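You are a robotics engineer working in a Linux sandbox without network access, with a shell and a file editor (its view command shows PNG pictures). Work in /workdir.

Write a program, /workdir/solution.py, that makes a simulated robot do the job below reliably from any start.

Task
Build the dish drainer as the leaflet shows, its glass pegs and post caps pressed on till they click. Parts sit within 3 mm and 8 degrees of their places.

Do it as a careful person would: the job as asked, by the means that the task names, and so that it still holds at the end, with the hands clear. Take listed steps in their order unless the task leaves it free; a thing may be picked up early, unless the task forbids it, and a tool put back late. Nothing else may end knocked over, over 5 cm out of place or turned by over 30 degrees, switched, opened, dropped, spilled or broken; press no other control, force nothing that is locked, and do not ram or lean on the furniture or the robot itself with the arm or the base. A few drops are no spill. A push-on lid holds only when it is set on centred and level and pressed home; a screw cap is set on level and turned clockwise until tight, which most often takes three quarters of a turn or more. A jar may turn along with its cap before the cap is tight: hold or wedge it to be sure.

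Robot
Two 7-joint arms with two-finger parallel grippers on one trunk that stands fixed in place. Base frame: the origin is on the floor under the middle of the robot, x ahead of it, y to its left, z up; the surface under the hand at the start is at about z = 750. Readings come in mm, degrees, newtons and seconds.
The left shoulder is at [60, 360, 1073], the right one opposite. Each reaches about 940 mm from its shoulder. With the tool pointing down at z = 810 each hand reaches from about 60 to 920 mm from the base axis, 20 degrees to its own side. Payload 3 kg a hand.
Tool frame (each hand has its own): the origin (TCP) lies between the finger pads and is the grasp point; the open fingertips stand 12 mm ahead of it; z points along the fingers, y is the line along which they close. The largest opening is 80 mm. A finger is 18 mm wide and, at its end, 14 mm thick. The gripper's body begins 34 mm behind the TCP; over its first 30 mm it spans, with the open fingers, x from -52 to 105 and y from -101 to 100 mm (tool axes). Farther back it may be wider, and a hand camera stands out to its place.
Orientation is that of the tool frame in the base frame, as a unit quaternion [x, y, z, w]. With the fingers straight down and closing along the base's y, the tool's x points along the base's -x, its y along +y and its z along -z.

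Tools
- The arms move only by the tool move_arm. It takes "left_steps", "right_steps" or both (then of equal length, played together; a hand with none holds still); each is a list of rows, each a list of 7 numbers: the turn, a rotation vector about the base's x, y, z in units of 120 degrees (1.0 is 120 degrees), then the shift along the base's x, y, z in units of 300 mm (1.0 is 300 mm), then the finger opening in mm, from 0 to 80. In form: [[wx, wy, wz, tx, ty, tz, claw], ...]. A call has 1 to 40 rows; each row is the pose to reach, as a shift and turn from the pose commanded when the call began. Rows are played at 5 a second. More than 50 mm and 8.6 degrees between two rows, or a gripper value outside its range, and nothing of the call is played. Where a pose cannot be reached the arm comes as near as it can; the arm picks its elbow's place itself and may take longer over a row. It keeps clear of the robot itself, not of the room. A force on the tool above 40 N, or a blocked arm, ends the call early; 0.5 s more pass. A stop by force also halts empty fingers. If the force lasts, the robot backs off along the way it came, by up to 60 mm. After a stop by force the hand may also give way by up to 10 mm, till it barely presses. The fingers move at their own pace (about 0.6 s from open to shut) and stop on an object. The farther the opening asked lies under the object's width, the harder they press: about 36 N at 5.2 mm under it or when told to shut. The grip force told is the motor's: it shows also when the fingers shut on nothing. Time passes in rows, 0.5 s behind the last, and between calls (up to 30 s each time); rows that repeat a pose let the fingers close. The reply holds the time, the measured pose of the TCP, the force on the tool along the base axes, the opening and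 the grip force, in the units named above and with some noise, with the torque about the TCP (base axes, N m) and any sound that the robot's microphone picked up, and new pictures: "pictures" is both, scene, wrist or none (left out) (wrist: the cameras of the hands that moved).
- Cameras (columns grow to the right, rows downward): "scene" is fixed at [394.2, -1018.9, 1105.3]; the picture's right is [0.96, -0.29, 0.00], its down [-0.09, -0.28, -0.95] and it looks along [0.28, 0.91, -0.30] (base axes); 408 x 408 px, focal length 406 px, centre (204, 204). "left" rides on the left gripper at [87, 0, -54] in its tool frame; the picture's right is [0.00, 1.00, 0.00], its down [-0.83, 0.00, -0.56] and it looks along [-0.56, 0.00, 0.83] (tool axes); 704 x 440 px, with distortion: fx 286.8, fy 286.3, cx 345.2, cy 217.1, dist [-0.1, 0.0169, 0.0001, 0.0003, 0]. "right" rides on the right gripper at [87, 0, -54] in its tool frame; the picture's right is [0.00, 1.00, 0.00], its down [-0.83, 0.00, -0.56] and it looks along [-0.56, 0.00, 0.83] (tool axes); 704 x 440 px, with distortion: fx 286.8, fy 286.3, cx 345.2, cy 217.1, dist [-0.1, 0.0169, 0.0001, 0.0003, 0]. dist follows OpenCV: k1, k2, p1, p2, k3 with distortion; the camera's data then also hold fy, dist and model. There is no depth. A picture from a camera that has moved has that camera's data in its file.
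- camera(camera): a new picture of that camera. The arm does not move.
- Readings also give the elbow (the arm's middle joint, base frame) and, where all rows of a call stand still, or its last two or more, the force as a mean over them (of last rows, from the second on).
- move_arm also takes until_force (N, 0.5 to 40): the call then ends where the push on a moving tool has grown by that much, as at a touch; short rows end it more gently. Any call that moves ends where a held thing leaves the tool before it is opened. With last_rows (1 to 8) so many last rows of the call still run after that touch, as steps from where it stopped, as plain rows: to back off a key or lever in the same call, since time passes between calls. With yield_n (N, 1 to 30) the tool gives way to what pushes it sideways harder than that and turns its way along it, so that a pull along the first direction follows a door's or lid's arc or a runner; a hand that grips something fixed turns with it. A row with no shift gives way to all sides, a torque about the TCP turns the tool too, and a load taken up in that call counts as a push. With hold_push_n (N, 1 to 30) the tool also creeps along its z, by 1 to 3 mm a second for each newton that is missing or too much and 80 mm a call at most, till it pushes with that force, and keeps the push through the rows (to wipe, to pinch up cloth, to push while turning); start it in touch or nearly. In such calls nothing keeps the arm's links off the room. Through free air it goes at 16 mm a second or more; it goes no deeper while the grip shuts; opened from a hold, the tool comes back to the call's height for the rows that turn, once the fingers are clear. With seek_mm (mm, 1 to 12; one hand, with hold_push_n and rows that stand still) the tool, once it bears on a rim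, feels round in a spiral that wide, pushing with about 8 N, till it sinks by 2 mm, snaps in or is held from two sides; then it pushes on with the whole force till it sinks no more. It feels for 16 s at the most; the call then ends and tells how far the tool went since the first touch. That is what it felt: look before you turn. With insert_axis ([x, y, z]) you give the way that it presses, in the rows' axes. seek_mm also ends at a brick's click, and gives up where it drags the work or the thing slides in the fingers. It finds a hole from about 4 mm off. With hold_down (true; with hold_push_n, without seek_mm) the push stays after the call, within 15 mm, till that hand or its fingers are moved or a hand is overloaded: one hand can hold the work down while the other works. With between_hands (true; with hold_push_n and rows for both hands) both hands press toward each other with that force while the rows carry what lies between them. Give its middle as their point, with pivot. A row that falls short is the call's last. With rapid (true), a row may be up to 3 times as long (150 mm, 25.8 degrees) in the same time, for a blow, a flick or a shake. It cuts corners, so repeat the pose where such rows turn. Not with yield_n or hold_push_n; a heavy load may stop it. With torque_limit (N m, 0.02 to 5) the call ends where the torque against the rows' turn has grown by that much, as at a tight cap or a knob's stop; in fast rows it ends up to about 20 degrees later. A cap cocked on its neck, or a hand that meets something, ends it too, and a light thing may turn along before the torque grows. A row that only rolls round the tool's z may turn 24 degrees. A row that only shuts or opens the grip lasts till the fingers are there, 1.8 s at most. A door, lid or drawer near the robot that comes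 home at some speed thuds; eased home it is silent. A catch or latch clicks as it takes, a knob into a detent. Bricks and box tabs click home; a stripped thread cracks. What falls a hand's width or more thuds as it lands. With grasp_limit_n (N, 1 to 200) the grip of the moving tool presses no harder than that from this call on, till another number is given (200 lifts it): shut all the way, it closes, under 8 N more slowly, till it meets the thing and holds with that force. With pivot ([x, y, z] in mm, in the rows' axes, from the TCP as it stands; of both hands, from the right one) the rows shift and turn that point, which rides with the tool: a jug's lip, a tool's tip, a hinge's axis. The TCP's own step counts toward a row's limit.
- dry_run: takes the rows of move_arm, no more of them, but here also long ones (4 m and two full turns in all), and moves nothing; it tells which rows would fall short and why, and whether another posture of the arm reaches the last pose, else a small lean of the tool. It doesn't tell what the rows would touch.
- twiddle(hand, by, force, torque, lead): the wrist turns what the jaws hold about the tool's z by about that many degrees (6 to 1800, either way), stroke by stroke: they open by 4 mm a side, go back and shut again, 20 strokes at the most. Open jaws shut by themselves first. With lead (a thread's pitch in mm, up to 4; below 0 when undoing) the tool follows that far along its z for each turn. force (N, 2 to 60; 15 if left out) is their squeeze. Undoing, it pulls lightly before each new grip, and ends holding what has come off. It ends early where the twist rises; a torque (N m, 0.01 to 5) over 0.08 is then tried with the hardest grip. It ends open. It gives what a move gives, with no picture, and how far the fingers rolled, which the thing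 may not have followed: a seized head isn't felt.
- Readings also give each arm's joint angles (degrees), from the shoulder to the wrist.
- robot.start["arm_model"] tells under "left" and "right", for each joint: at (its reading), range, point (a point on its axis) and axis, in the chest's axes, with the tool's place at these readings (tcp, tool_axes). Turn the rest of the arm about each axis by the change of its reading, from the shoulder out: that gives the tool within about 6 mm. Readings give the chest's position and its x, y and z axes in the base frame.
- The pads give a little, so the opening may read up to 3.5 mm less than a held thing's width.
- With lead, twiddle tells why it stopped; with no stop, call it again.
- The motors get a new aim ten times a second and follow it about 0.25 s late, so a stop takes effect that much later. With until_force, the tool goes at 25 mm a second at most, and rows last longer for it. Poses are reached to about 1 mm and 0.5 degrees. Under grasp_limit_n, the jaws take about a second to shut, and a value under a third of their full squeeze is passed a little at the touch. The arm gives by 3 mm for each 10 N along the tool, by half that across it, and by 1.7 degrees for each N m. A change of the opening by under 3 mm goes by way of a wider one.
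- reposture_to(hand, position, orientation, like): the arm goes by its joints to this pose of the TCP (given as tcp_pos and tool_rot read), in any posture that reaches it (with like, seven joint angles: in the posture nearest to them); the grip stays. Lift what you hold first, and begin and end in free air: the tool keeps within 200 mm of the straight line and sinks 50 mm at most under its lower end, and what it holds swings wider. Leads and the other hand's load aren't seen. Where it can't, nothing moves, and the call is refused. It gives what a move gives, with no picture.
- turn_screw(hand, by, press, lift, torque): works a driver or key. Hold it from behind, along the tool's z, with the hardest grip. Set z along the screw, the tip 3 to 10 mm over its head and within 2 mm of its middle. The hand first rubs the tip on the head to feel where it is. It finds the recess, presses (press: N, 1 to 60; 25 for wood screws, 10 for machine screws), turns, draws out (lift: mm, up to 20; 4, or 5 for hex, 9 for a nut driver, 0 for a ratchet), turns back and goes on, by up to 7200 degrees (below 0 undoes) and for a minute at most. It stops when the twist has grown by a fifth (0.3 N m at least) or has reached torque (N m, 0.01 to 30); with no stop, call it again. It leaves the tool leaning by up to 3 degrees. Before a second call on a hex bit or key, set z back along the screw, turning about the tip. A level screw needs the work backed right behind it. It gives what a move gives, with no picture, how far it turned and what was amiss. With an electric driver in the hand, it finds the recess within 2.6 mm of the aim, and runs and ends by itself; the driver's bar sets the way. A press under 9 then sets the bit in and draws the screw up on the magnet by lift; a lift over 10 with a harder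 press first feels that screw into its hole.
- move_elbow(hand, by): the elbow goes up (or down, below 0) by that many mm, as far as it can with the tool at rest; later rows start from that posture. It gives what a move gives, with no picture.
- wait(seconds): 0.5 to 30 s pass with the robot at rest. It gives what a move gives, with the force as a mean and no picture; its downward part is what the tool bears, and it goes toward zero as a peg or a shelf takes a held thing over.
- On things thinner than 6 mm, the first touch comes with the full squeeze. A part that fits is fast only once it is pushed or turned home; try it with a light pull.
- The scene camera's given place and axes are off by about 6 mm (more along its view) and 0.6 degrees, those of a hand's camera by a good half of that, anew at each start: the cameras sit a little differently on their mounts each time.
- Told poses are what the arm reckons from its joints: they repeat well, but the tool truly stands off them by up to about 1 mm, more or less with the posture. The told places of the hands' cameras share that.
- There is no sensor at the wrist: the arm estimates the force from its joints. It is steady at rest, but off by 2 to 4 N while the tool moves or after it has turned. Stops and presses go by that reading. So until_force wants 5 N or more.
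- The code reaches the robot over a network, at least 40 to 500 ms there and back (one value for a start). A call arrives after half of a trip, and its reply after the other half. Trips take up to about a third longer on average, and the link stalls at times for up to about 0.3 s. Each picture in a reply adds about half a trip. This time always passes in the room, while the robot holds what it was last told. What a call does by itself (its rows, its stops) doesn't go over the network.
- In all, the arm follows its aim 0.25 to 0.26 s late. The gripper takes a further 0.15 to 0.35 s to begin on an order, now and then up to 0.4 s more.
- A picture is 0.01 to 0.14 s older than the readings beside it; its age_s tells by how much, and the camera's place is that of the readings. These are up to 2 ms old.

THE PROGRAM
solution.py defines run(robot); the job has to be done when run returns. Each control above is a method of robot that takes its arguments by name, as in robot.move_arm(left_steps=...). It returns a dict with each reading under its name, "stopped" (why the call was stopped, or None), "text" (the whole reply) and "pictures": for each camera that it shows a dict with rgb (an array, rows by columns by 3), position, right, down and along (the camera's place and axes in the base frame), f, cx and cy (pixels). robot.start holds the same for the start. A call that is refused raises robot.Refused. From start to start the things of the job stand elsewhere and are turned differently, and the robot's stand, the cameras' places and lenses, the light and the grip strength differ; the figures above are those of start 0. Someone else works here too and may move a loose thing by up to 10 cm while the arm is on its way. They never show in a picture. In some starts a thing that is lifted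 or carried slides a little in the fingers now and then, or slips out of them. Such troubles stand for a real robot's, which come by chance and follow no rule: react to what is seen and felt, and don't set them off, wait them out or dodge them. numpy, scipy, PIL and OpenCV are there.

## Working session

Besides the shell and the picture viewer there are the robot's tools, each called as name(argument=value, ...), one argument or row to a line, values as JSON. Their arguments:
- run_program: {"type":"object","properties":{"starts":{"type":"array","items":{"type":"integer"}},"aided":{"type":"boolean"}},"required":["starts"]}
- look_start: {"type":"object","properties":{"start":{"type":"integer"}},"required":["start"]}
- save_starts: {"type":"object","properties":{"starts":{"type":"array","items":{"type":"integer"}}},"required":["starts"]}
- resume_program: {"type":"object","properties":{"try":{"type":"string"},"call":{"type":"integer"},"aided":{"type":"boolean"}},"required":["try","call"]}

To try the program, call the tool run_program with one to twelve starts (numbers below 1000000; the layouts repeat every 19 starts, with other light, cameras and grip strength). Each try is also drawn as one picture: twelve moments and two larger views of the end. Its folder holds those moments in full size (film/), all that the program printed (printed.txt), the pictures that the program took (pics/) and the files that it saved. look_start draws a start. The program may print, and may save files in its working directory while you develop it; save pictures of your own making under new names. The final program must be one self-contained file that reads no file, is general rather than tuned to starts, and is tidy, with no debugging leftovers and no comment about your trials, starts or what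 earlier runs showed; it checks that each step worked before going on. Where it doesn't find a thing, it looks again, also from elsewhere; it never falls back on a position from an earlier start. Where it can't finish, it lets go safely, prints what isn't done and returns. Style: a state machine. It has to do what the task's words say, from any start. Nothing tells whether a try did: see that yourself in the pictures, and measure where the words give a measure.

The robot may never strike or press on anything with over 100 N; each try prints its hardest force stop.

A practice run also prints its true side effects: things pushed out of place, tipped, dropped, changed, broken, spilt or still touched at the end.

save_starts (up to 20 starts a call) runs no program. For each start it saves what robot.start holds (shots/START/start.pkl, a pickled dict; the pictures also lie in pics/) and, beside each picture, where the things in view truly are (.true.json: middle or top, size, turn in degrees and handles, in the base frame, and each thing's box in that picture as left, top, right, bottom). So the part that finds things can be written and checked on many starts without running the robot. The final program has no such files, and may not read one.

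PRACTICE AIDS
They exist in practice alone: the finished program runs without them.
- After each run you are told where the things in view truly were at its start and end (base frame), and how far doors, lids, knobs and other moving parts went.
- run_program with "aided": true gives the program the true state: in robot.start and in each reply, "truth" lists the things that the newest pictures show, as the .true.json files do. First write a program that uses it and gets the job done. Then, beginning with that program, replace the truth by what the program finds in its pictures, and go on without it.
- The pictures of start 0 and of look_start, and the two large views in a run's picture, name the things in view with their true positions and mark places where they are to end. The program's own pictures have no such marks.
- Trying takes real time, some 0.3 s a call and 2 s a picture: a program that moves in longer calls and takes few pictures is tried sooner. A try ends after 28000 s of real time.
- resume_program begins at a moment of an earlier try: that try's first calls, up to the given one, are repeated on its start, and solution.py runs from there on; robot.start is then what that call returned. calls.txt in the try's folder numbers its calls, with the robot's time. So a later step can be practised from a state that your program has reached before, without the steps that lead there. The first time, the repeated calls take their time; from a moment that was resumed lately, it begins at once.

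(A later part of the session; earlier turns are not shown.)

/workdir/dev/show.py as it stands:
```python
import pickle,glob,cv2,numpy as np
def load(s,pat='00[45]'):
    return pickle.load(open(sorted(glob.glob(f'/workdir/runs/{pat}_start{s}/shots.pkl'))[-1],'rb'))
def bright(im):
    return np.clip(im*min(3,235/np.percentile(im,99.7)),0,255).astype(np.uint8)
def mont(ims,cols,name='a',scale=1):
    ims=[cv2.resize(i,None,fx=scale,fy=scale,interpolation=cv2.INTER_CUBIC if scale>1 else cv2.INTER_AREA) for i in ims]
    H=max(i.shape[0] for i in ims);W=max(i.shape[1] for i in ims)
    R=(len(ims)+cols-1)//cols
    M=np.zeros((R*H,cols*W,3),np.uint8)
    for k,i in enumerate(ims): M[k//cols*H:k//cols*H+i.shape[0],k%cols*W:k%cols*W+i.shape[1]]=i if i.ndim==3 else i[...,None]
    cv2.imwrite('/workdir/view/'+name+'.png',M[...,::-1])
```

```bash
cd /workdir && cat src/e_scene.py
```

```text
class Relief:
    """The height of whatever stands on each spot, on a grid twice as fine as the maps."""
    STEP = CELL / 2
    ORIGIN = np.array([MAP_X[0, 0], MAP_Y[0, 0]])

    def __init__(self, ground, bodies):
        self.layers = [np.kron(ground, np.ones((2, 2))).astype(np.float32)]
        for shape, at in bodies:
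            for solid in shape.solids:
                self._raise(solid, at)

    def _cells(self, points):
        return [((points[..., k] - self.ORIGIN[k]) / self.STEP + 0.5).astype(int).clip(0, size - 1)
                for k, size in enumerate(self.layers[0].shape)]

    def _raise(self, solid, at):
        corners = apply(at, solid.centre) + np.outer((-1, 1), np.abs(at[:3, :3]) @ solid.half)
        window = tuple(slice(low, high + 1) for low, high in self._cells(corners))
        spots = np.dstack([*(np.mgrid[window] * self.STEP + self.ORIGIN[:, None, None]), 0 * self.layers[0][window]])
        enter, leave = solid.crossing(apply(inverse(at), spots), at[2, :3], 0)
        self.layers[0][window] = np.maximum(self.layers[0][window], leave * (leave > enter))

    def height(self, points, margins):
        """For each margin, the greatest height within about so many mm of each point."""
        while len(self.layers) <= round(max(margins) / self.STEP):
            form = cv2.MORPH_RECT if len(self.layers) % 2 == 0 else cv2.MORPH_CROSS
            self.layers.append(cv2.dilate(self.layers[-1], cv2.getStructuringElement(form, (3, 3))))
        rows, columns = self._cells(np.asarray(points))
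        cells = rows * self.layers[0].shape[1] + columns
        return np.array([self.layers[round(margin / self.STEP)].take(cells) for margin in margins])

    def depth(self, points, margins):
        """For each margin, how far each set of points has to rise to be clear."""
        return (self.height(points, margins) - points[..., 2]).max(-1)


# ---------------------------------------------------------------- what stands where

# The merits from which a part is worth a closer look, is taken to be there, and leaves no doubt about its pose.
LIKELY, SURE, CLEAR = 0.42, 0.52, 0.65
ALONG_ROD = (6, 2, 2, 0, 4, 3)          # how far the pose of a lying rod may be off once its sides are found


@dataclass(eq=False)
class Part:
    kind: Kind
    at: np.ndarray
    merit: float = 0.0
    moves: int = 0              # how often it has been set down elsewhere
    failed: tuple = ()          # poses of the tool that did not get it
    origin: np.ndarray = None   # where it was lost, while it is doubtful that this is it

    @property
    def centre(self):
        return (self.at @ self.kind.middle)[:3, 3]

    @property
    def tilt(self):
        return angle(self.at[:3, 2], UP)

    @property
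    def pivot(self):
        """The frame at its middle that is level, with x along its length."""
        length = self.at[:3, 2] if self.kind.is_round else self.at[:3, 0]
        return inverse(self.at) @ flat(*self.centre, np.degrees(np.arctan2(length[1], length[0])))

    def overlaps(self, other):
        points = apply(inverse(other.at) @ self.at, self.kind.hull.skin(6))
        return other.kind.hull.holds(points, 2).mean() > 0.2

    def pierces(self, other):
        if norm(self.centre - other.centre) > self.kind.shape.bounds[1] + other.kind.shape.bounds[1]:
            return False
        return other.kind.shape.holds(apply(inverse(other.at) @ self.at, self.kind.shape.skin(3)), -4).any()

    def share_on(self, mask_of, views):
        """The share of its outline that falls on a mask, over the views."""
        shares = [np.zeros(1)]
        for view in best_views(views, self.centre):
            at = inverse(view.eye) @ self.at
            pixels, seen = view.project(apply(at, self.kind.shape.outline(inverse(at)[:3, 3])[0]))
            shares.append(sample(mask_of(view), pixels)[seen & view.clear(pixels)])
        return np.concatenate(shares).mean()

    def searched(self, views, spread, screens):
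        """The part at the best rated pose round about."""
        shape, colour, views = self.kind.shape, self.kind.colour, best_views(views, self.centre)
        at = search(shape, colour, self.at, spread, views, screens, self.pivot)
        return Part(self.kind, at, rate(shape, colour, [at], views, 2, screens)[0])

    def fitted(self, views, spread, screens):
        """The part with its edges drawn onto those of the pictures."""
        shape, colour, views = self.kind.shape, self.kind.colour, best_views(views, self.centre)
        at, quality = fit_closely(shape, self.at, spread, views, screens, self.pivot)
        return Part(self.kind, at, (quality + rate(shape, colour, [at], views, 2, screens)[0]) / 2)

    def shaken(self, views, spread, screens, count):
        """The best of so many fits that begin round about."""
        draws = np.vstack([np.zeros(6), np.random.default_rng(count).normal(size=(count, 6)) * spread])
        starts = self.at @ self.pivot @ nudges(draws) @ inverse(self.pivot)
        return likeliest(Part(self.kind, at).fitted(views, spread, screens) for at in starts)

    def slid(self, views, screens):
        """A thin round part at the best rated place along its own axis, either way round."""
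        if self.kind not in (POST, PEG) or self.tilt < 20:
            return self
        steps = [(0, 0, along, flip, 0, 0) for along in sorted(range(-46, 47, 2), key=abs) for flip in (0, 180)]
        poses = self.at @ self.kind.middle @ nudges(np.array(steps)) @ inverse(self.kind.middle)
        merits = rate(self.kind.shape, self.kind.colour, poses, best_views(views, self.centre), 3, screens)
        return Part(self.kind, poses[merits.argmax()])

    def refined(self, views, spread, screens):
        """The part as the pictures show it, from a rough pose."""
        rough = self.searched(views, spread, screens)
        slid = rough.slid(views, screens)
        return (rough if slid is rough else slid.searched(views, spread, screens)).fitted(views, spread, screens)

    def levelled(self, relief):
        """The part in the nearest square posture, resting on what is under it."""
        up, middle = self.at[2, :3], self.kind.middle
        square = up * (np.abs(up) == np.abs(up).max())
        if self.kind.is_round:
            square = up * ((0, 0, 1) if abs(up[2]) > 0.7 else (1, 1, 0))
        at = self.at @ middle @ pose(rotation=swing(square, up)) @ inverse(middle)
        return Part(self.kind, shifted(at, relief.depth(apply(at, self.kind.shape.skin(5)), [0])[0] * UP))

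    def settled(self, views, screens):
        """The part resting squarely, unless the pictures clearly show it propped on something."""
        square = self.fitted(views, self.kind.slack(False), screens)
        if square.merit > 0.9:
            return square
        spread = self.kind.slack(True)
        propped = square.searched(views, spread, screens).fitted(views, spread, screens)
        propped.merit -= 0.04
        return likeliest([square, propped])


def standing(kind, relief, spot):
    """The poses in which a round part can stand near a spot."""
    places = np.mgrid[-100:101:2.5, -100:101:2.5].reshape(2, -1).T
    places = spot[:2] + places[np.argsort(norm(places))]
    levels = relief.height(places, [4])[0]
    return nudges(np.c_[places, levels, np.zeros((len(places), 3))][levels < TABLE + 25])


def bridging(kind, relief, spot):
    """The poses in which a rod can lie near a spot, across whatever is under it."""
    along, slopes, poses = np.linspace(-0.5, 0.5, 25) * kind.size[2], np.linspace(-0.6, 0.6, 41), []
    for yaw in range(0, 180, 4):
        places = apply(flat(*spot, yaw), np.mgrid[-108:109:18, -110:111:2.5, :1].reshape(3, -1).T)
        under = relief.height(places[:, None] + np.outer(along, turn((0, 0, yaw))[:, 0]), [2.5])[0]
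        levels = (under[:, None] - np.outer(slopes, along)).max(-1) + kind.size[0] / 2
        pitches = np.outer(90 - np.degrees(np.arctan(slopes[levels.argmin(1)])), (0, 0, 0, 0, 1, 0))
        middles = nudges(np.c_[places[:, :2], levels.min(1), 0 * places + yaw * UP]) @ nudges(pitches)
        poses += list(middles[levels.min(1) < TABLE + 110] @ inverse(kind.middle))
    return np.array(poses)


def likeliest(parts):
    return max(parts, key=lambda part: part.merit)


def best_of(rivals, views, screens):
    """The best settled one of several rough poses of a part."""
    rivals = sorted(rivals, key=lambda part: -part.merit)[:3]
    return likeliest(part.settled(views, screens) for part in rivals)


class Scene:
    """The table, the things that stay where they are, the drainer so far, and the loose parts."""

    def __init__(self):
        self.base = None
        self.ground = self.table = None
        self.inland = None          # how far each spot lies from the table's edges
        self.trays, self.leaflet = [], []
        self.loose = []
        self.ruled_out = []         # what looked like a part from afar, and is none
        self.fitted = []            # (kind, seat)

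    def parts(self, without=None):
        """The loose and the fitted parts, as (kind, pose)."""
        return ([(part.kind, part.at) for part in self.loose if part is not without]
                + [(kind, self.base @ seat) for kind, seat in self.fitted])

    def bodies(self, without=None, hulls=False):
        """All that stands on the table, as (shape, pose)."""
        parts = [(kind.hull if hulls else kind.shape, at) for kind, at in self.parts(without)]
        return [(BASE, self.base), *self.trays, *self.leaflet, *parts]

    def relief(self, without=None, more=()):
        return Relief(self.ground, [*self.bodies(without, hulls=True), *more])

    def when_due(self, kind):
        """The scene as it will be once the steps before this kind's are done."""
        later, earlier = copy.copy(self), KINDS[:KINDS.index(kind)]
        later.loose = [part for part in self.loose if part.kind not in earlier]
        later.fitted = self.fitted + [(other, seat) for other in earlier for seat in self.open_seats(other)]
        return later

    @property
    def due(self):
        """The kind of part whose turn it is."""
        return next((kind for kind in KINDS if self.open_seats(kind)), None)

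    def open_seats(self, kind):
        return [seat for seat in dict(STEPS)[kind] if not any(seat is taken for _, taken in self.fitted)]

    def stock(self, kind):
        return [part for part in self.loose if part.kind is kind]

    def missing(self, kind):
        return len(self.open_seats(kind)) - len(self.stock(kind))

    def is_certain(self):
        """Whether all parts are found, each either clearly seen or standing as it came packed."""
        clear = [part.merit > CLEAR or part.kind in PACKED and part.tilt < 3 for part in self.loose]
        return all(clear) and not any(map(self.missing, KINDS))

    def find_base(self, views):
        """Look for the base all over the table."""
        tries = []
        for x, y, yaw in patches(colour_map(views, "green", TABLE + FLOOR), 300, 190, 1, range(0, 180, 3)):
            tries += [search(BASE, None, flat(x, y, TABLE, yaw + k), (4, 4, 0, 0, 0, 1.5), views) for k in (0, 180)]
        if not tries:
            return False
        best = tries[rate(BASE, None, tries, views, 2).argmax()]
        at, quality = fit(BASE, best, (5, 5, 0, 0, 0, 2), views)
        if quality > 0.35:
            self.base = at
        return quality > 0.35

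    def track_base(self, views, more=()):
        """Follow the drainer, which slides easily, and tie the other hand's views to the first one by it."""
        if not views:
            return False
        frame = Shape()
        frame.join(BASE, np.eye(4))
        for kind, seat in self.fitted:
            if kind in FRAME:
                frame.join(kind.shape, seat)
        screens = [body for body in self.bodies()[1:] if body[0] not in [kind.shape for kind in FRAME]] + list(more)
        for reach, least in ((0, 0.5), (5, 0.5), (12, 0.5), (0, 0.4)):
            at = search(frame, None, self.base, (reach, reach, 0, 0, 0, reach / 3), views, screens) if reach else self.base
            body = Estimate(flat(*at[:2, 3], TABLE, heading(at)), (3, 3, 0.7, 0.1, 0.1, 1))
            errors = [FIXED] + [VIEW_ERROR if view.camera is views[0].camera else ARM_ERROR for view in views[1:]]
            sightings = [Sighting(view, frame, body, screens, Estimate(view.tool, error))
                         for view, error in zip(views, errors)]
            adjust(sightings)
            self.quality = [agreement([s]) for s in sightings]
            if agreement(sightings) > least:
                self.base = body.at
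                for sighting in sightings:
                    sighting.view.tool = sighting.tool.at
                return True
        return False

    def seat_pose(self, kind, seat, views, more=()):
        """Where a part belongs now; the tips of the posts that it goes on are looked up, as posts have some play."""
        at = self.base @ seat
        posts = [self.base @ place for other, place in self.fitted if other is POST
                 and kind.hull.holds(apply(inverse(seat), [[*place[:2, 3], seat[2, 3] + 1]]), 0)[0]]
        if not posts:
            return at
        screens = [body for body in self.bodies() if body[0] is not POST.shape] + list(more)
        seen = [fit(POST.shape, post, (0.3, 0.3, 0.3, 0.6, 0.6, 0), views, screens)[0] for post in posts]
        due, found = (apply_each(inverse(at) @ np.array(poses), POST.size[2] * UP[None])[:, 0] for poses in (posts, seen))
        yaw = np.degrees(np.cross(due, found)[:, 2].sum() / (np.sum(due[:, :2] ** 2) + 1))
        return at @ flat(*(found - due).mean(0)[:2], 0, yaw)

    def chart_room(self, views):
        """Find the table's edges, the wall with its window sill, the trays, the leaflet and the cloths."""
        wood = colour_map(views, "wood", TABLE)
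        bare = ndimage.binary_opening(wood > 0.6, iterations=3)
        rows, columns = MAP_X[bare.sum(1) > 40, 0], MAP_Y[0, bare.sum(0) > 40]
        front, right, wall = rows.min(), columns.min(), columns.max()
        self.table = (MAP_X > front) & (MAP_Y > right) & (MAP_Y < wall)
        self.inland = (ndimage.distance_transform_edt(self.table) * CELL).astype(np.float32)
        self.ground = np.full(MAP_X.shape, TABLE)
        self.ground[(MAP_Y > wall - 55) & (MAP_X < front + 130)] = TABLE + 250
        self.ground[MAP_Y > wall] = TABLE + 2000

        self.trays = []
        spots = patches(colour_map(views, "grey", TABLE + PLATE) * self.table, 312, 208, 2, range(-30, 31, 3))
        for shape, (x, y, yaw) in zip((TRAY, RAIL_TRAY), sorted(spots, key=lambda spot: -spot[1])):
            self.trays.append((shape, search(shape, "grey", flat(x, y, TABLE, yaw), (8, 8, 0, 0, 0, 2), views)))
        self.refit_trays(views)

        covered = np.nan_to_num(1 - wood, nan=1) * (MAP_X > front + 380)
        tries = [flat(x, y, TABLE, yaw) for x in np.arange(380, 560, 5) + front
                 for y in np.arange(right + 210, wall - 210, 10) for yaw in range(-20, 21, 2)]
        sheet, around = np.mgrid[4:40:8, -200:201:20, :1], np.mgrid[-36:0:8, -200:201:20, :1]
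        beside = np.mgrid[-10:30:2, -222:223:444, :1]
        merit = 0
        for points, weight in ((sheet, 2), (around, -1), (beside, -0.5)):
            cells = (apply_each(np.array(tries), points.reshape(3, -1).T)[..., :2] - Relief.ORIGIN) / CELL
            merit = merit + weight * sample(covered, cells[..., ::-1]).mean(1)
        at = search(LEAFLET, None, tries[merit.argmax()] @ LEAFLET_LEAN, (3, 8, 0, 0, 0, 1), views,
                    pivot=inverse(LEAFLET_LEAN))
        self.leaflet = [(LEAFLET, at)]

        for colour in ("blue", "yellow"):
            cloth = ndimage.binary_closing(colour_map(views, colour, TABLE + 12) * self.table > 0.5, iterations=4)
            inside = ndimage.distance_transform_edt(ndimage.binary_opening(cloth, iterations=3)) * CELL
            self.ground = np.maximum(self.ground, TABLE + np.minimum(4 * inside, 25))

    def refit_trays(self, views):
        screens = [(part.kind.hull, part.at) for part in self.loose]
        self.trays = [(shape, fit(shape, at, (5, 5, 0, 0, 0, 2), views, screens)[0]) for shape, at in self.trays]

    def lookalikes(self, kind):
        """The leaflet and the known parts that could pass for this kind by their colour."""
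        colours = (kind.colour, "cream") if kind is POST else (kind.colour,)
        return self.leaflet + [(other.shape, at) for other, at in self.parts() if other.colour in colours]

    def guesses(self, kind, views, count):
        """Rough poses of a kind of part, from where its colour shows."""
        relief = Relief(self.ground, [(BASE, self.base), *self.trays])
        open_ground = ndimage.binary_dilation(self.table, iterations=1 if kind.is_round else 30)
        open_ground &= (self.ground < TABLE + 500) & ~footprint(*self.leaflet[0], 0)
        screens = self.lookalikes(kind)
        if kind.colour == "green":
            open_ground &= ~footprint(BASE, self.base, 3)
        for posture in kind.postures:
            length, width, height = kind.extent(posture)
            chart = open_ground * np.minimum(*(colour_map(views, kind.trace, TABLE + 5 + share * height, screens)
                                               for share in (0.25, 0.8)))
            yaws = [0] if abs(length - width) < 1 else range(0, 180, 45 if length < 30 > width else 3)
            for x, y, yaw in patches(chart, length, width, count, yaws):
                level = min(relief.height((x, y), [0])[0], TABLE + 25)
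                ends_differ = posture is LYING and length < 150
                for more in range(0, 360, 90 if kind in (CAP, HOOP) else 180) if ends_differ else [0]:
                    yield kind.resting(posture, x, y, level, yaw + more)

    def find(self, kind, views, spot=None, least=LIKELY, reach=np.inf):
        """Add the parts of a kind that the pictures show and that are not known yet; near a spot, in any pose."""
        screens, found = self.bodies(), []
        packed = [Part(kind, at @ place) for shape, at in self.trays if shape is TRAY for place in PACKED.get(kind, ())]
        self._adopt([part.fitted(views, (2, 2, 0.3, 0, 0, 1), screens) for part in packed], SURE)
        if not self.missing(kind):
            return
        rough = [Part(kind, at).searched(views, kind.slack(False), screens)
                 for at in self.guesses(kind, views, self.missing(kind) + 5)
                 if spot is None or norm(at[:2, 3] - spot[:2]) < reach]
        rough.sort(key=lambda part: -part.merit)
        while rough and len(found) < self.missing(kind) + 2:
            rivals = [part for part in rough if norm(part.centre - rough[0].centre) < 15]
            found.append(best_of(rivals, views, screens))
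            rough = [part for part in rough if part not in rivals]
        found = self.weighed(found, views)
        doubtful = [part.centre for part in found[:self.missing(kind)] if part.merit < CLEAR]
        if spot is not None:
            doubtful = [spot] + [centre for centre in doubtful if norm((centre - spot)[:2]) > 130]
        for centre in doubtful:
            found += self.tumbled(kind, views, centre)
        self._adopt([replace(part, origin=spot if part.merit < CLEAR else None) for part in found], least)

    def tumbled(self, kind, views, spot):
        """Parts that may have come to rest near a spot."""
        views = views if len(views) < 6 else best_views(views, spot, 6)
        known = self.lookalikes(kind) + [(BASE, self.base)] * (kind.colour == "green")
        cloud = Cloud(views, kind.trace, spot, known, Relief(self.ground, [(BASE, self.base), *self.leaflet]))
        poses = cloud.poses(kind.shape, 10) + [self.base @ seat for seat in self.open_seats(kind)]
        screens, relief = self.bodies(), self.relief()
        found = self.weighed([Part(kind, at).refined(views, kind.slack(True), screens) for at in poses], views)
        again = [part.refined(views, kind.slack(True), screens) for part in found[:4]]
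        again += [part.levelled(relief).refined(views, kind.slack(False), screens) for part in found[:3]]
        found += self.weighed(again, views)
        return found + (self.dull_posts(views, spot) if kind is POST and likeliest(found).merit < 0.75 else [])

    def dull_posts(self, views, spot):
        """Posts near a spot that their colour does not give away: steel mirrors what is round it."""
        screens, relief = self.bodies(), self.relief()
        upright = self.by_edges(POST, views, standing(POST, relief, spot))[:3]
        lying = self.by_edges(POST, views, bridging(POST, relief, spot))[:8]
        lying += [part.refined(views, ALONG_ROD, screens) for part in lying]
        for kept in (16, 6, 2):
            lying = self.weighed([part.shaken(views, ALONG_ROD, screens, 80 // kept) for part in lying[:kept]], views)
        return lying + self.weighed([part.fitted(views, POST.slack(False), screens) for part in upright], views)

    def by_edges(self, kind, views, poses):
        """The likeliest of many poses of a rod, by its edges alone."""
        merits = np.concatenate([rate(kind.shape.sketch, None, poses[first:first + 600], views, 3)
                                 for first in range(0, len(poses), 600)])
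        found = []
        while len(poses) and len(found) < 50:
            found.append(Part(kind, poses[merits.argmax()], merits.max()))
            apart = norm(apply_each(inverse(found[-1].at) @ poses, np.outer((0, 80), UP))[..., :2]).max(1) > 15
            poses, merits = poses[apart], merits[apart]
        return self.weighed(found, views)

    def inland_at(self, points):
        return sample(self.inland, (points[..., :2] - Relief.ORIGIN)[..., ::-1] / CELL)

    def weighed(self, parts, views):
        """The parts, the likeliest first, with less merit where they float, would fall, sink in or cross another."""
        floor, relief = Relief(0 * self.ground + TABLE, [(BASE, self.base)]), self.relief()
        others = [Part(*entry) for entry in self.parts()]
        compass = np.transpose([turn((0, 0, yaw))[0] for yaw in range(0, 360, 10)])
        clutter = cache(lambda view: cv2.dilate(view.covered(self.bodies(), widest=80), np.ones((5, 5))))
        for part in parts:
            points = apply(part.at, part.kind.hull.skin(5))
            gaps = points[:, 2] - relief.height(points, [2.5, 5]) + 100 * (self.inland_at(points) == 0)
            afloat = gaps[0].min()
            overhang = -((points[gaps[1] < max(afloat, 0) + 6] - part.centre) @ compass).max(0).min()
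            sunk = floor.height(part.centre, [0])[0] - part.centre[2] + min(part.kind.size) / 2
            crossed = any(part.pierces(other) or other.pierces(part) for other in others)
            part.merit -= 0.02 * max(afloat - 4, 0) + 0.04 * max(sunk - 3, 0) + np.clip(overhang / 100, 0, 0.15)
            part.merit -= 0.15 * crossed + 0.3 * (self.inland_at(part.centre) == 0)
            if part.kind is POST:
                part.merit -= 0.5 * max(part.share_on(clutter, views) - 0.3, 0)
        return sorted(parts, key=lambda part: -part.merit)

    def reviewed(self, part, views):
        """A known part as close pictures show it, whichever way up it turns out to be."""
        kind, rest = part.kind, copy.copy(self)
        rest.loose = [other for other in self.loose if other is not part]
        screens, spread = rest.bodies(), kind.slack(part.tilt % 90 > 1)
        rivals = [part.fitted(views, spread, screens), part.searched(views, spread, screens).settled(views, screens)]
        if kind in (CAP, CUP) and likeliest(rivals).merit < 0.85:
            level = part.centre[2] - kind.extent(part.at)[2] / 2
            rough = [Part(kind, kind.resting(posture, *part.centre[:2], level, yaw)) for posture in kind.postures
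                     for yaw in (range(0, 360, 45) if posture is LYING else [0])]
            rivals.append(best_of([one.searched(views, kind.slack(False), screens) for one in rough], views, screens))
        if kind in (POST, PEG) and part.tilt > 20:
            rivals = rest.weighed([*rivals, part.refined(views, spread, screens)], views)
            if rivals[0].merit < 0.8 and len(views) > 1:
                rivals += [one for one in rest.tumbled(kind, views, part.centre) if norm(one.centre - part.centre) < 60]
                rivals += rest.weighed([likeliest(rivals).shaken(views, ALONG_ROD, screens, 30)], views)
        return likeliest(rivals)

    def _adopt(self, parts, least):
        """Take on the likeliest of the parts, unless another one is in their place."""
        self.tried = parts
        for part in sorted(parts, key=lambda part: -part.merit):
            known = [Part(*entry) for entry in self.parts()] + self.ruled_out * bool(part.merit < CLEAR)
            if part.merit > least and self.missing(part.kind) and not any(part.overlaps(other) for other in known):
                self.loose.append(part)

    def off_base(self, part):
        """How far a part's middle lies outside the base."""
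        return max(np.abs(apply(inverse(self.base), part.centre)[:2]) - (150, 95))

    def seat_of(self, part):
        """The open seat that a part sits in, if any."""
        for seat in self.open_seats(part.kind):
            due = nearest_alike(part.kind, self.base @ seat, part.at)
            miss = offset(due @ part.kind.middle, part.at @ part.kind.middle)
            if norm(miss[:3]) < 2.5 and norm(miss[3:]) < 4:
                return seat
        return None

    def mark_fitted(self, part, seat):
        self.loose.remove(part)
        self.fitted.append((part.kind, seat))

    def mark_loose(self, kind, seat):
        self.fitted = [entry for entry in self.fitted if entry[1] is not seat]
        self.loose.append(Part(kind, self.base @ seat))
        return self.loose[-1]
```

```bash
cd /workdir && cat dev/ed.py && cat dev/off.py && cat dev/cases.py && grep -n "SAID" runs/017_start122/log.txt | head -12
```

```text
def sub(f,a,b):
    f='/workdir/'+f;s=open(f).read();assert s.count(a)==1,(f,a,s.count(a));open(f,'w').write(s.replace(a,b))
def span(f,a,b,new):
    f='/workdir/'+f;s=open(f).read();i=s.index(a);j=s.index(b,i+1) if b else len(s);open(f,'w').write(s[:i]+new+s[j:])
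import sys,time,glob; sys.path.insert(0,'/workdir/dev')
from show import *
exec(compile(''.join(open(f).read() for f in sorted(glob.glob('/workdir/src/*.py'))),'/workdir/build.py','exec'))
open('/workdir/build.py','w').write(''.join(open(f).read() for f in sorted(glob.glob('/workdir/src/*.py'))))
np.set_printoptions(precision=2,suppress=True,linewidth=200)
S=[0,1,4,7,8,10,11,12,13,15,16,17,18]
def mkviews(s):
    D=load(s);cams={'left':Camera(),'right':Camera()};vs=[]
    for sh in D['shots']:
        p=sh['pic'];told=pose(p['position'],Rotation.from_matrix(np.array([p['right'],p['down'],p['along']]).T).as_matrix())@inverse(Camera.NOMINAL)
        told[:3,3]=(told[:3,3]+sh['pose'][0])/2
        v=View(cams[sh['hand']],p,told,80);v.rgb=p['rgb'];vs.append(v)
    return D,cams,vs
def draw(v,items,scale=1):
    im=cv2.resize(bright(v.rgb),None,fx=scale,fy=scale,interpolation=cv2.INTER_CUBIC)
    for sh,at in items:
        T=inverse(v.eye)@at;eye=inverse(T)[:3,3];X,Tn,fa=sh.outline(eye);uv,ok=v.project(apply(T,X))
        for p in (uv[ok&fa&~sh.hides(X,eye,-.4)]+.5)*scale-.5:cv2.circle(im,tuple(int(round(x)) for x in p),1,(255,0,0),-1)
    return im[::-1,::-1]
def pp(at): return np.r_[at[:3,3],heading(at),angle(at[:3,2],UP)].round(1)
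import os
def survey_data(s,run=None):
    if run is None and s in S:
        D,cams,vs=mkviews(s);return D,cams,vs[:4]+vs[8:12]+vs[4:8]+vs[12:18]
    D=load(s,run or '007');cams={'left':Camera(),'right':Camera()};vs=[]
    for sh in D['shots']:
        v=View(cams[sh['hand']],sh['pic'],sh['tool'],sh['w']);v.rgb=sh['pic']['rgb'];v.tag=sh['tag'];vs.append(v)
    return D,cams,vs
def calibrated(s,run=None):
    D,cams,vs=survey_data(s,run);f=f'/workdir/dev/cache/cal{s}{run}.pkl'
    if not os.path.exists(f):
        rv,lv,sv=vs[:4],vs[4:8],vs[:8]
        calibrate_on_fingers(cams['right'],rv);calibrate_on_fingers(cams['left'],lv)
        x,y,a=patches(colour_map(sv,'green',762),300,190,1,range(0,180,3))[0]
        c=[search(BASE,None,flat(x,y,750,a+k),(4,4,0,0,0,1.5),sv[2:6]) for k in(0,180)];at=c[rate(BASE,None,c,sv,2).argmax()]
        body=Estimate(at,(5,5,.3,0,0,2));mounts={c:Estimate(c.mount,(2,2,2,.3,.3,.3)) for c in cams.values()}
        adjust([Sighting(v,BASE,body,mount=mounts[v.camera]) for v in sv]+finger_sightings(rv,mounts[cams['right']])+finger_sightings(lv,mounts[cams['left']]))
        pickle.dump(({h:(mounts[c].at,c.wood) for h,c in cams.items()},body.at),open(f,'wb'))
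    m,B=pickle.load(open(f,'rb'))
    for h in cams: cams[h].mount,cams[h].wood=m[h]
    return D,cams,vs,B
def ray(v,uv):
    r=cv2.undistortPoints(((np.array(uv,float)-v.centre)/v.focal).reshape(-1,1,2),np.eye(3),np.array(v.distortion))[0,0]
    return v.eye[:3,3],v.eye[:3,:3]@[*r,1]
KN={k.name:k for k in KINDS}
def scene_of(s):
    b,g,t,tr,lf,ps=pickle.load(open(f'/workdir/dev/cache/scene{s}.pkl','rb'));sc=Scene();sc.base,sc.ground,sc.table=b,np.where(g<800,np.minimum(g,775),g),t
    sc.inland=(ndimage.distance_transform_edt(sc.table)*CELL).astype(np.float32);sc.trays=list(zip((TRAY,RAIL_TRAY),tr));sc.leaflet=[(LEAFLET,lf)];sc.loose=[Part(KN[n],a) for n,a in ps];return sc
class FakeRobot:
    start=pickle.load(open('/workdir/shots/5/start.pkl','rb'))
def arms(): return [Arm(FakeRobot,s) for s in ('left','right')]
def top(sc,marks=()):
    h=sc.relief().layers[0]-750;im=cv2.applyColorMap(np.clip(np.sqrt(np.maximum(h,0))*18,0,255).astype(np.uint8),cv2.COLORMAP_TURBO)[...,::-1].copy()
    im[~np.kron(sc.table,np.ones((2,2),bool))]//=2
    for p,c in [(p.centre,(255,255,255)) for p in sc.stock(CAP)]+[(m,(255,0,255)) for m in marks]:
        cv2.circle(im,tuple(((p[:2]-Relief.ORIGIN)/1.25).astype(int)[::-1].tolist()),12,c,2)
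    return im[60:660,60:1120][::-1,::-1]
def loadrun(name):
    f=open(sorted(glob.glob(f'/workdir/runs/{name}/shots.pkl') or glob.glob(f'/workdir/runs/{name}*/shots.pkl'))[-1],'rb');D=dict(shots=[])
    while True:
        try:x=pickle.load(f)
        except Exception:return D
        if 'tag' in x:D['shots'].append(x)
        else:D.update(x)
class Run:
    def __init__(s,name):
        s.D=loadrun(name);s.sh=s.D['shots'];s.cams={h:Camera() for h in ('left','right')}
        for h,c in s.cams.items(): c.mount,c.wood=s.sh[-1]['state']['cams'][h]
    def view(s,k):
        x=s.sh[k];p=dict(x['pic']);p['rgb']=cv2.imdecode(p['rgb'],1);o,w,_=x['state']['arms']['left' if x['hand']=='right' else 'right']
        v=View(s.cams[x['hand']],p,x['tool'],x['w'],[(HAND,o),(finger_shape(w),o)]);v.rgb=p['rgb'];return v
    def scene(s,k):
        t=s.sh[k]['state'];sc=Scene();sc.base,sc.ground,sc.table=t['base'],s.D['ground'],s.D['table']
        sc.inland=(ndimage.distance_transform_edt(sc.table)*CELL).astype(np.float32);sc.trays=list(zip((TRAY,RAIL_TRAY),t['trays']));sc.leaflet=[(LEAFLET,a) for a in t['leaflet']];sc.loose=[Part(KN[n],a,m,mv) for n,a,m,mv in t['loose']]
        sc.fitted=[(KN[n],dict(STEPS)[KN[n]][i]) for n,i in t['fitted']];return sc
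    def plan(s,k): return s.sh[k]['state']['plan']
    def part(s,k,sc): return min(sc.loose,key=lambda q:distance(q.at,s.plan(k)['at']))
    def held(s,k): p=s.plan(k);return s.sh[k]['state']['arms'][p['arm']][0]@inverse(p['grip'])
def crop(v,items,point,half=110,scale=2):
    im=draw(v,items,scale);u=(v.size-1-v.project(apply(inverse(v.eye),point))[0])*scale
    return cv2.getRectSubPix(np.ascontiguousarray(im),(int(2*half*scale),)*2,tuple(map(float,u)))
def planned(R,k,half=100,scale=1.5):
    p=R.plan(k);kind=KN[p['kind']];return crop(R.view(k),[(kind.shape,p['at'])],Part(kind,p['at']).centre,half,scale)
def surv(n):
    sh,m,B=pickle.load(open(f'/workdir/dev/cache/surv/{n}.pkl','rb'));cams={h:Camera() for h in m};vs=[]
    for h,c in cams.items():c.mount,c.wood=m[h]
    for x in sh:
        rgb=cv2.imdecode(x['pic']['rgb'],1);vs.append(View(cams[x['hand']],dict(x['pic'],rgb=rgb),x['tool'],80));vs[-1].rgb=rgb
    return vs,B
class Case(Run):
    def __init__(s,name):
        s.f=f'/workdir/dev/cache/cases/{name}.pkl';s.c=c=pickle.load(open(s.f,'rb'));s.D=c['D'];s.sh=s.D['shots'];s.cams={h:Camera() for h in ('left','right')}
        for h,cam in s.cams.items(): cam.mount,cam.wood=s.sh[-1]['state']['cams'][h]
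        s.kind,s.spot=KN[c['kind']],c['spot'];s.true=None if c['true'] is None else Part(s.kind,c['true']);s.sc=s.scene(0);s.vs=[s.view(i) for i in range(len(s.sh)-1)];s.sc.track_base(s.vs)
    def label(s,at): s.c['true']=at;pickle.dump(s.c,open(s.f,'wb'))
def ps(p): return p and f'{p.centre.round().astype(int).tolist()} t{p.tilt:.0f} {p.merit:.2f}'.replace(', ',',')
from off import *
from multiprocessing import Pool
def desc(t): return 'NONE' if not t else f"{t.arm.side[0]}{t.cost:.0f}w{t.width}/{t.opening:.0f} {lean(t.grasp):.0f}>{lean(t.goal@t.grip):.0f} "+('seat' if t.seat is not None else 'drag' if not t.width else ('T' if t.topples else '')+'LU'[int(Part(t.part.kind,t.goal).tilt<20)])
def one(n):
    C=Case(n);t0=time.time();L=list(C.sc.loose);f=f'cache/found_{n}.pkl'
    if 'plan' in sys.argv:
        at=pickle.load(open(f,'rb'))
        if at is None:return n+' unfound'
        p=Part(C.kind,at);C.sc.loose=[q for q in L if q.kind is not C.kind or 1]+[p];P=Planner(C.sc,arms());st=C.sc.stock;C.sc.stock=lambda k:[p] if k is C.kind else st(k)
        t=P.next_transfer(C.kind,C.sc.open_seats(C.kind));return f'{n[1:]} {C.kind.name[-4:]} t{p.tilt:.0f} {"" if not t or t.part is p else "UNFIT "}{desc(t)} {time.time()-t0:.0f}s'
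    C.sc.find(C.kind,C.vs,C.spot,.57,260);new=[p for p in C.sc.loose if p not in L]
    p=new[0] if new else None;e=norm(p.centre-C.true.centre) if p and C.true else 99;pickle.dump(p and p.at,open(f,'wb'))
    ph=max([q for q in C.sc.tried if not C.true or norm(q.centre-C.true.centre)>30 and not any(q.overlaps(Part(*x)) for x in C.sc.parts())],key=lambda q:q.merit,default=None)
    if e<4 and p.merit>.7 and p.merit>(ph.merit if ph else 0)+.2:return ''
    return f'{n[1:]} {C.kind.name[-4:]} '+(f'{p.merit:.2f}/{ph.merit if ph else 0:.2f} e{e:.0f}' if e<4 else f'BAD {ps(p)} true {ps(C.true)} ph {ps(ph)}')+f' {time.time()-t0:.0f}s'
if __name__=='__main__':
    A=[a for a in sys.argv[1:] if a!='plan']
    N=[os.path.basename(f)[:-4] for f in sorted(glob.glob('cache/cases/*')) if not A or any(a in f or a in pickle.load(open(f,'rb'))['kind'] for a in A)]
    print(len(N),' | '.join(filter(None,Pool(2).map(one,N,1))).replace('0.','.'))
30:SAID INJECTED plate hoop [570.9 187.2 855.6]
31:SAID Setback: the plate hoop slipped out of the fingers
34:SAID Setback: no plate hoop is at hand
37:SAID Setback: a plate hoop is not where it was seen
49:SAID INJECTED glass peg [783.9 238.8 802.3]
50:SAID Setback: the glass peg slipped out of the fingers
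113:SAID INJECTED corner post [527.6 355.3 803.7]
114:SAID Setback: the corner post slipped out of the fingers
118:SAID Setback: a corner post lies otherwise than it seemed
125:SAID Setback: a corner post lies otherwise than it seemed
132:SAID Setback: a corner post is not where it was seen
136:SAID Setback: a corner post is not where it was seen
```

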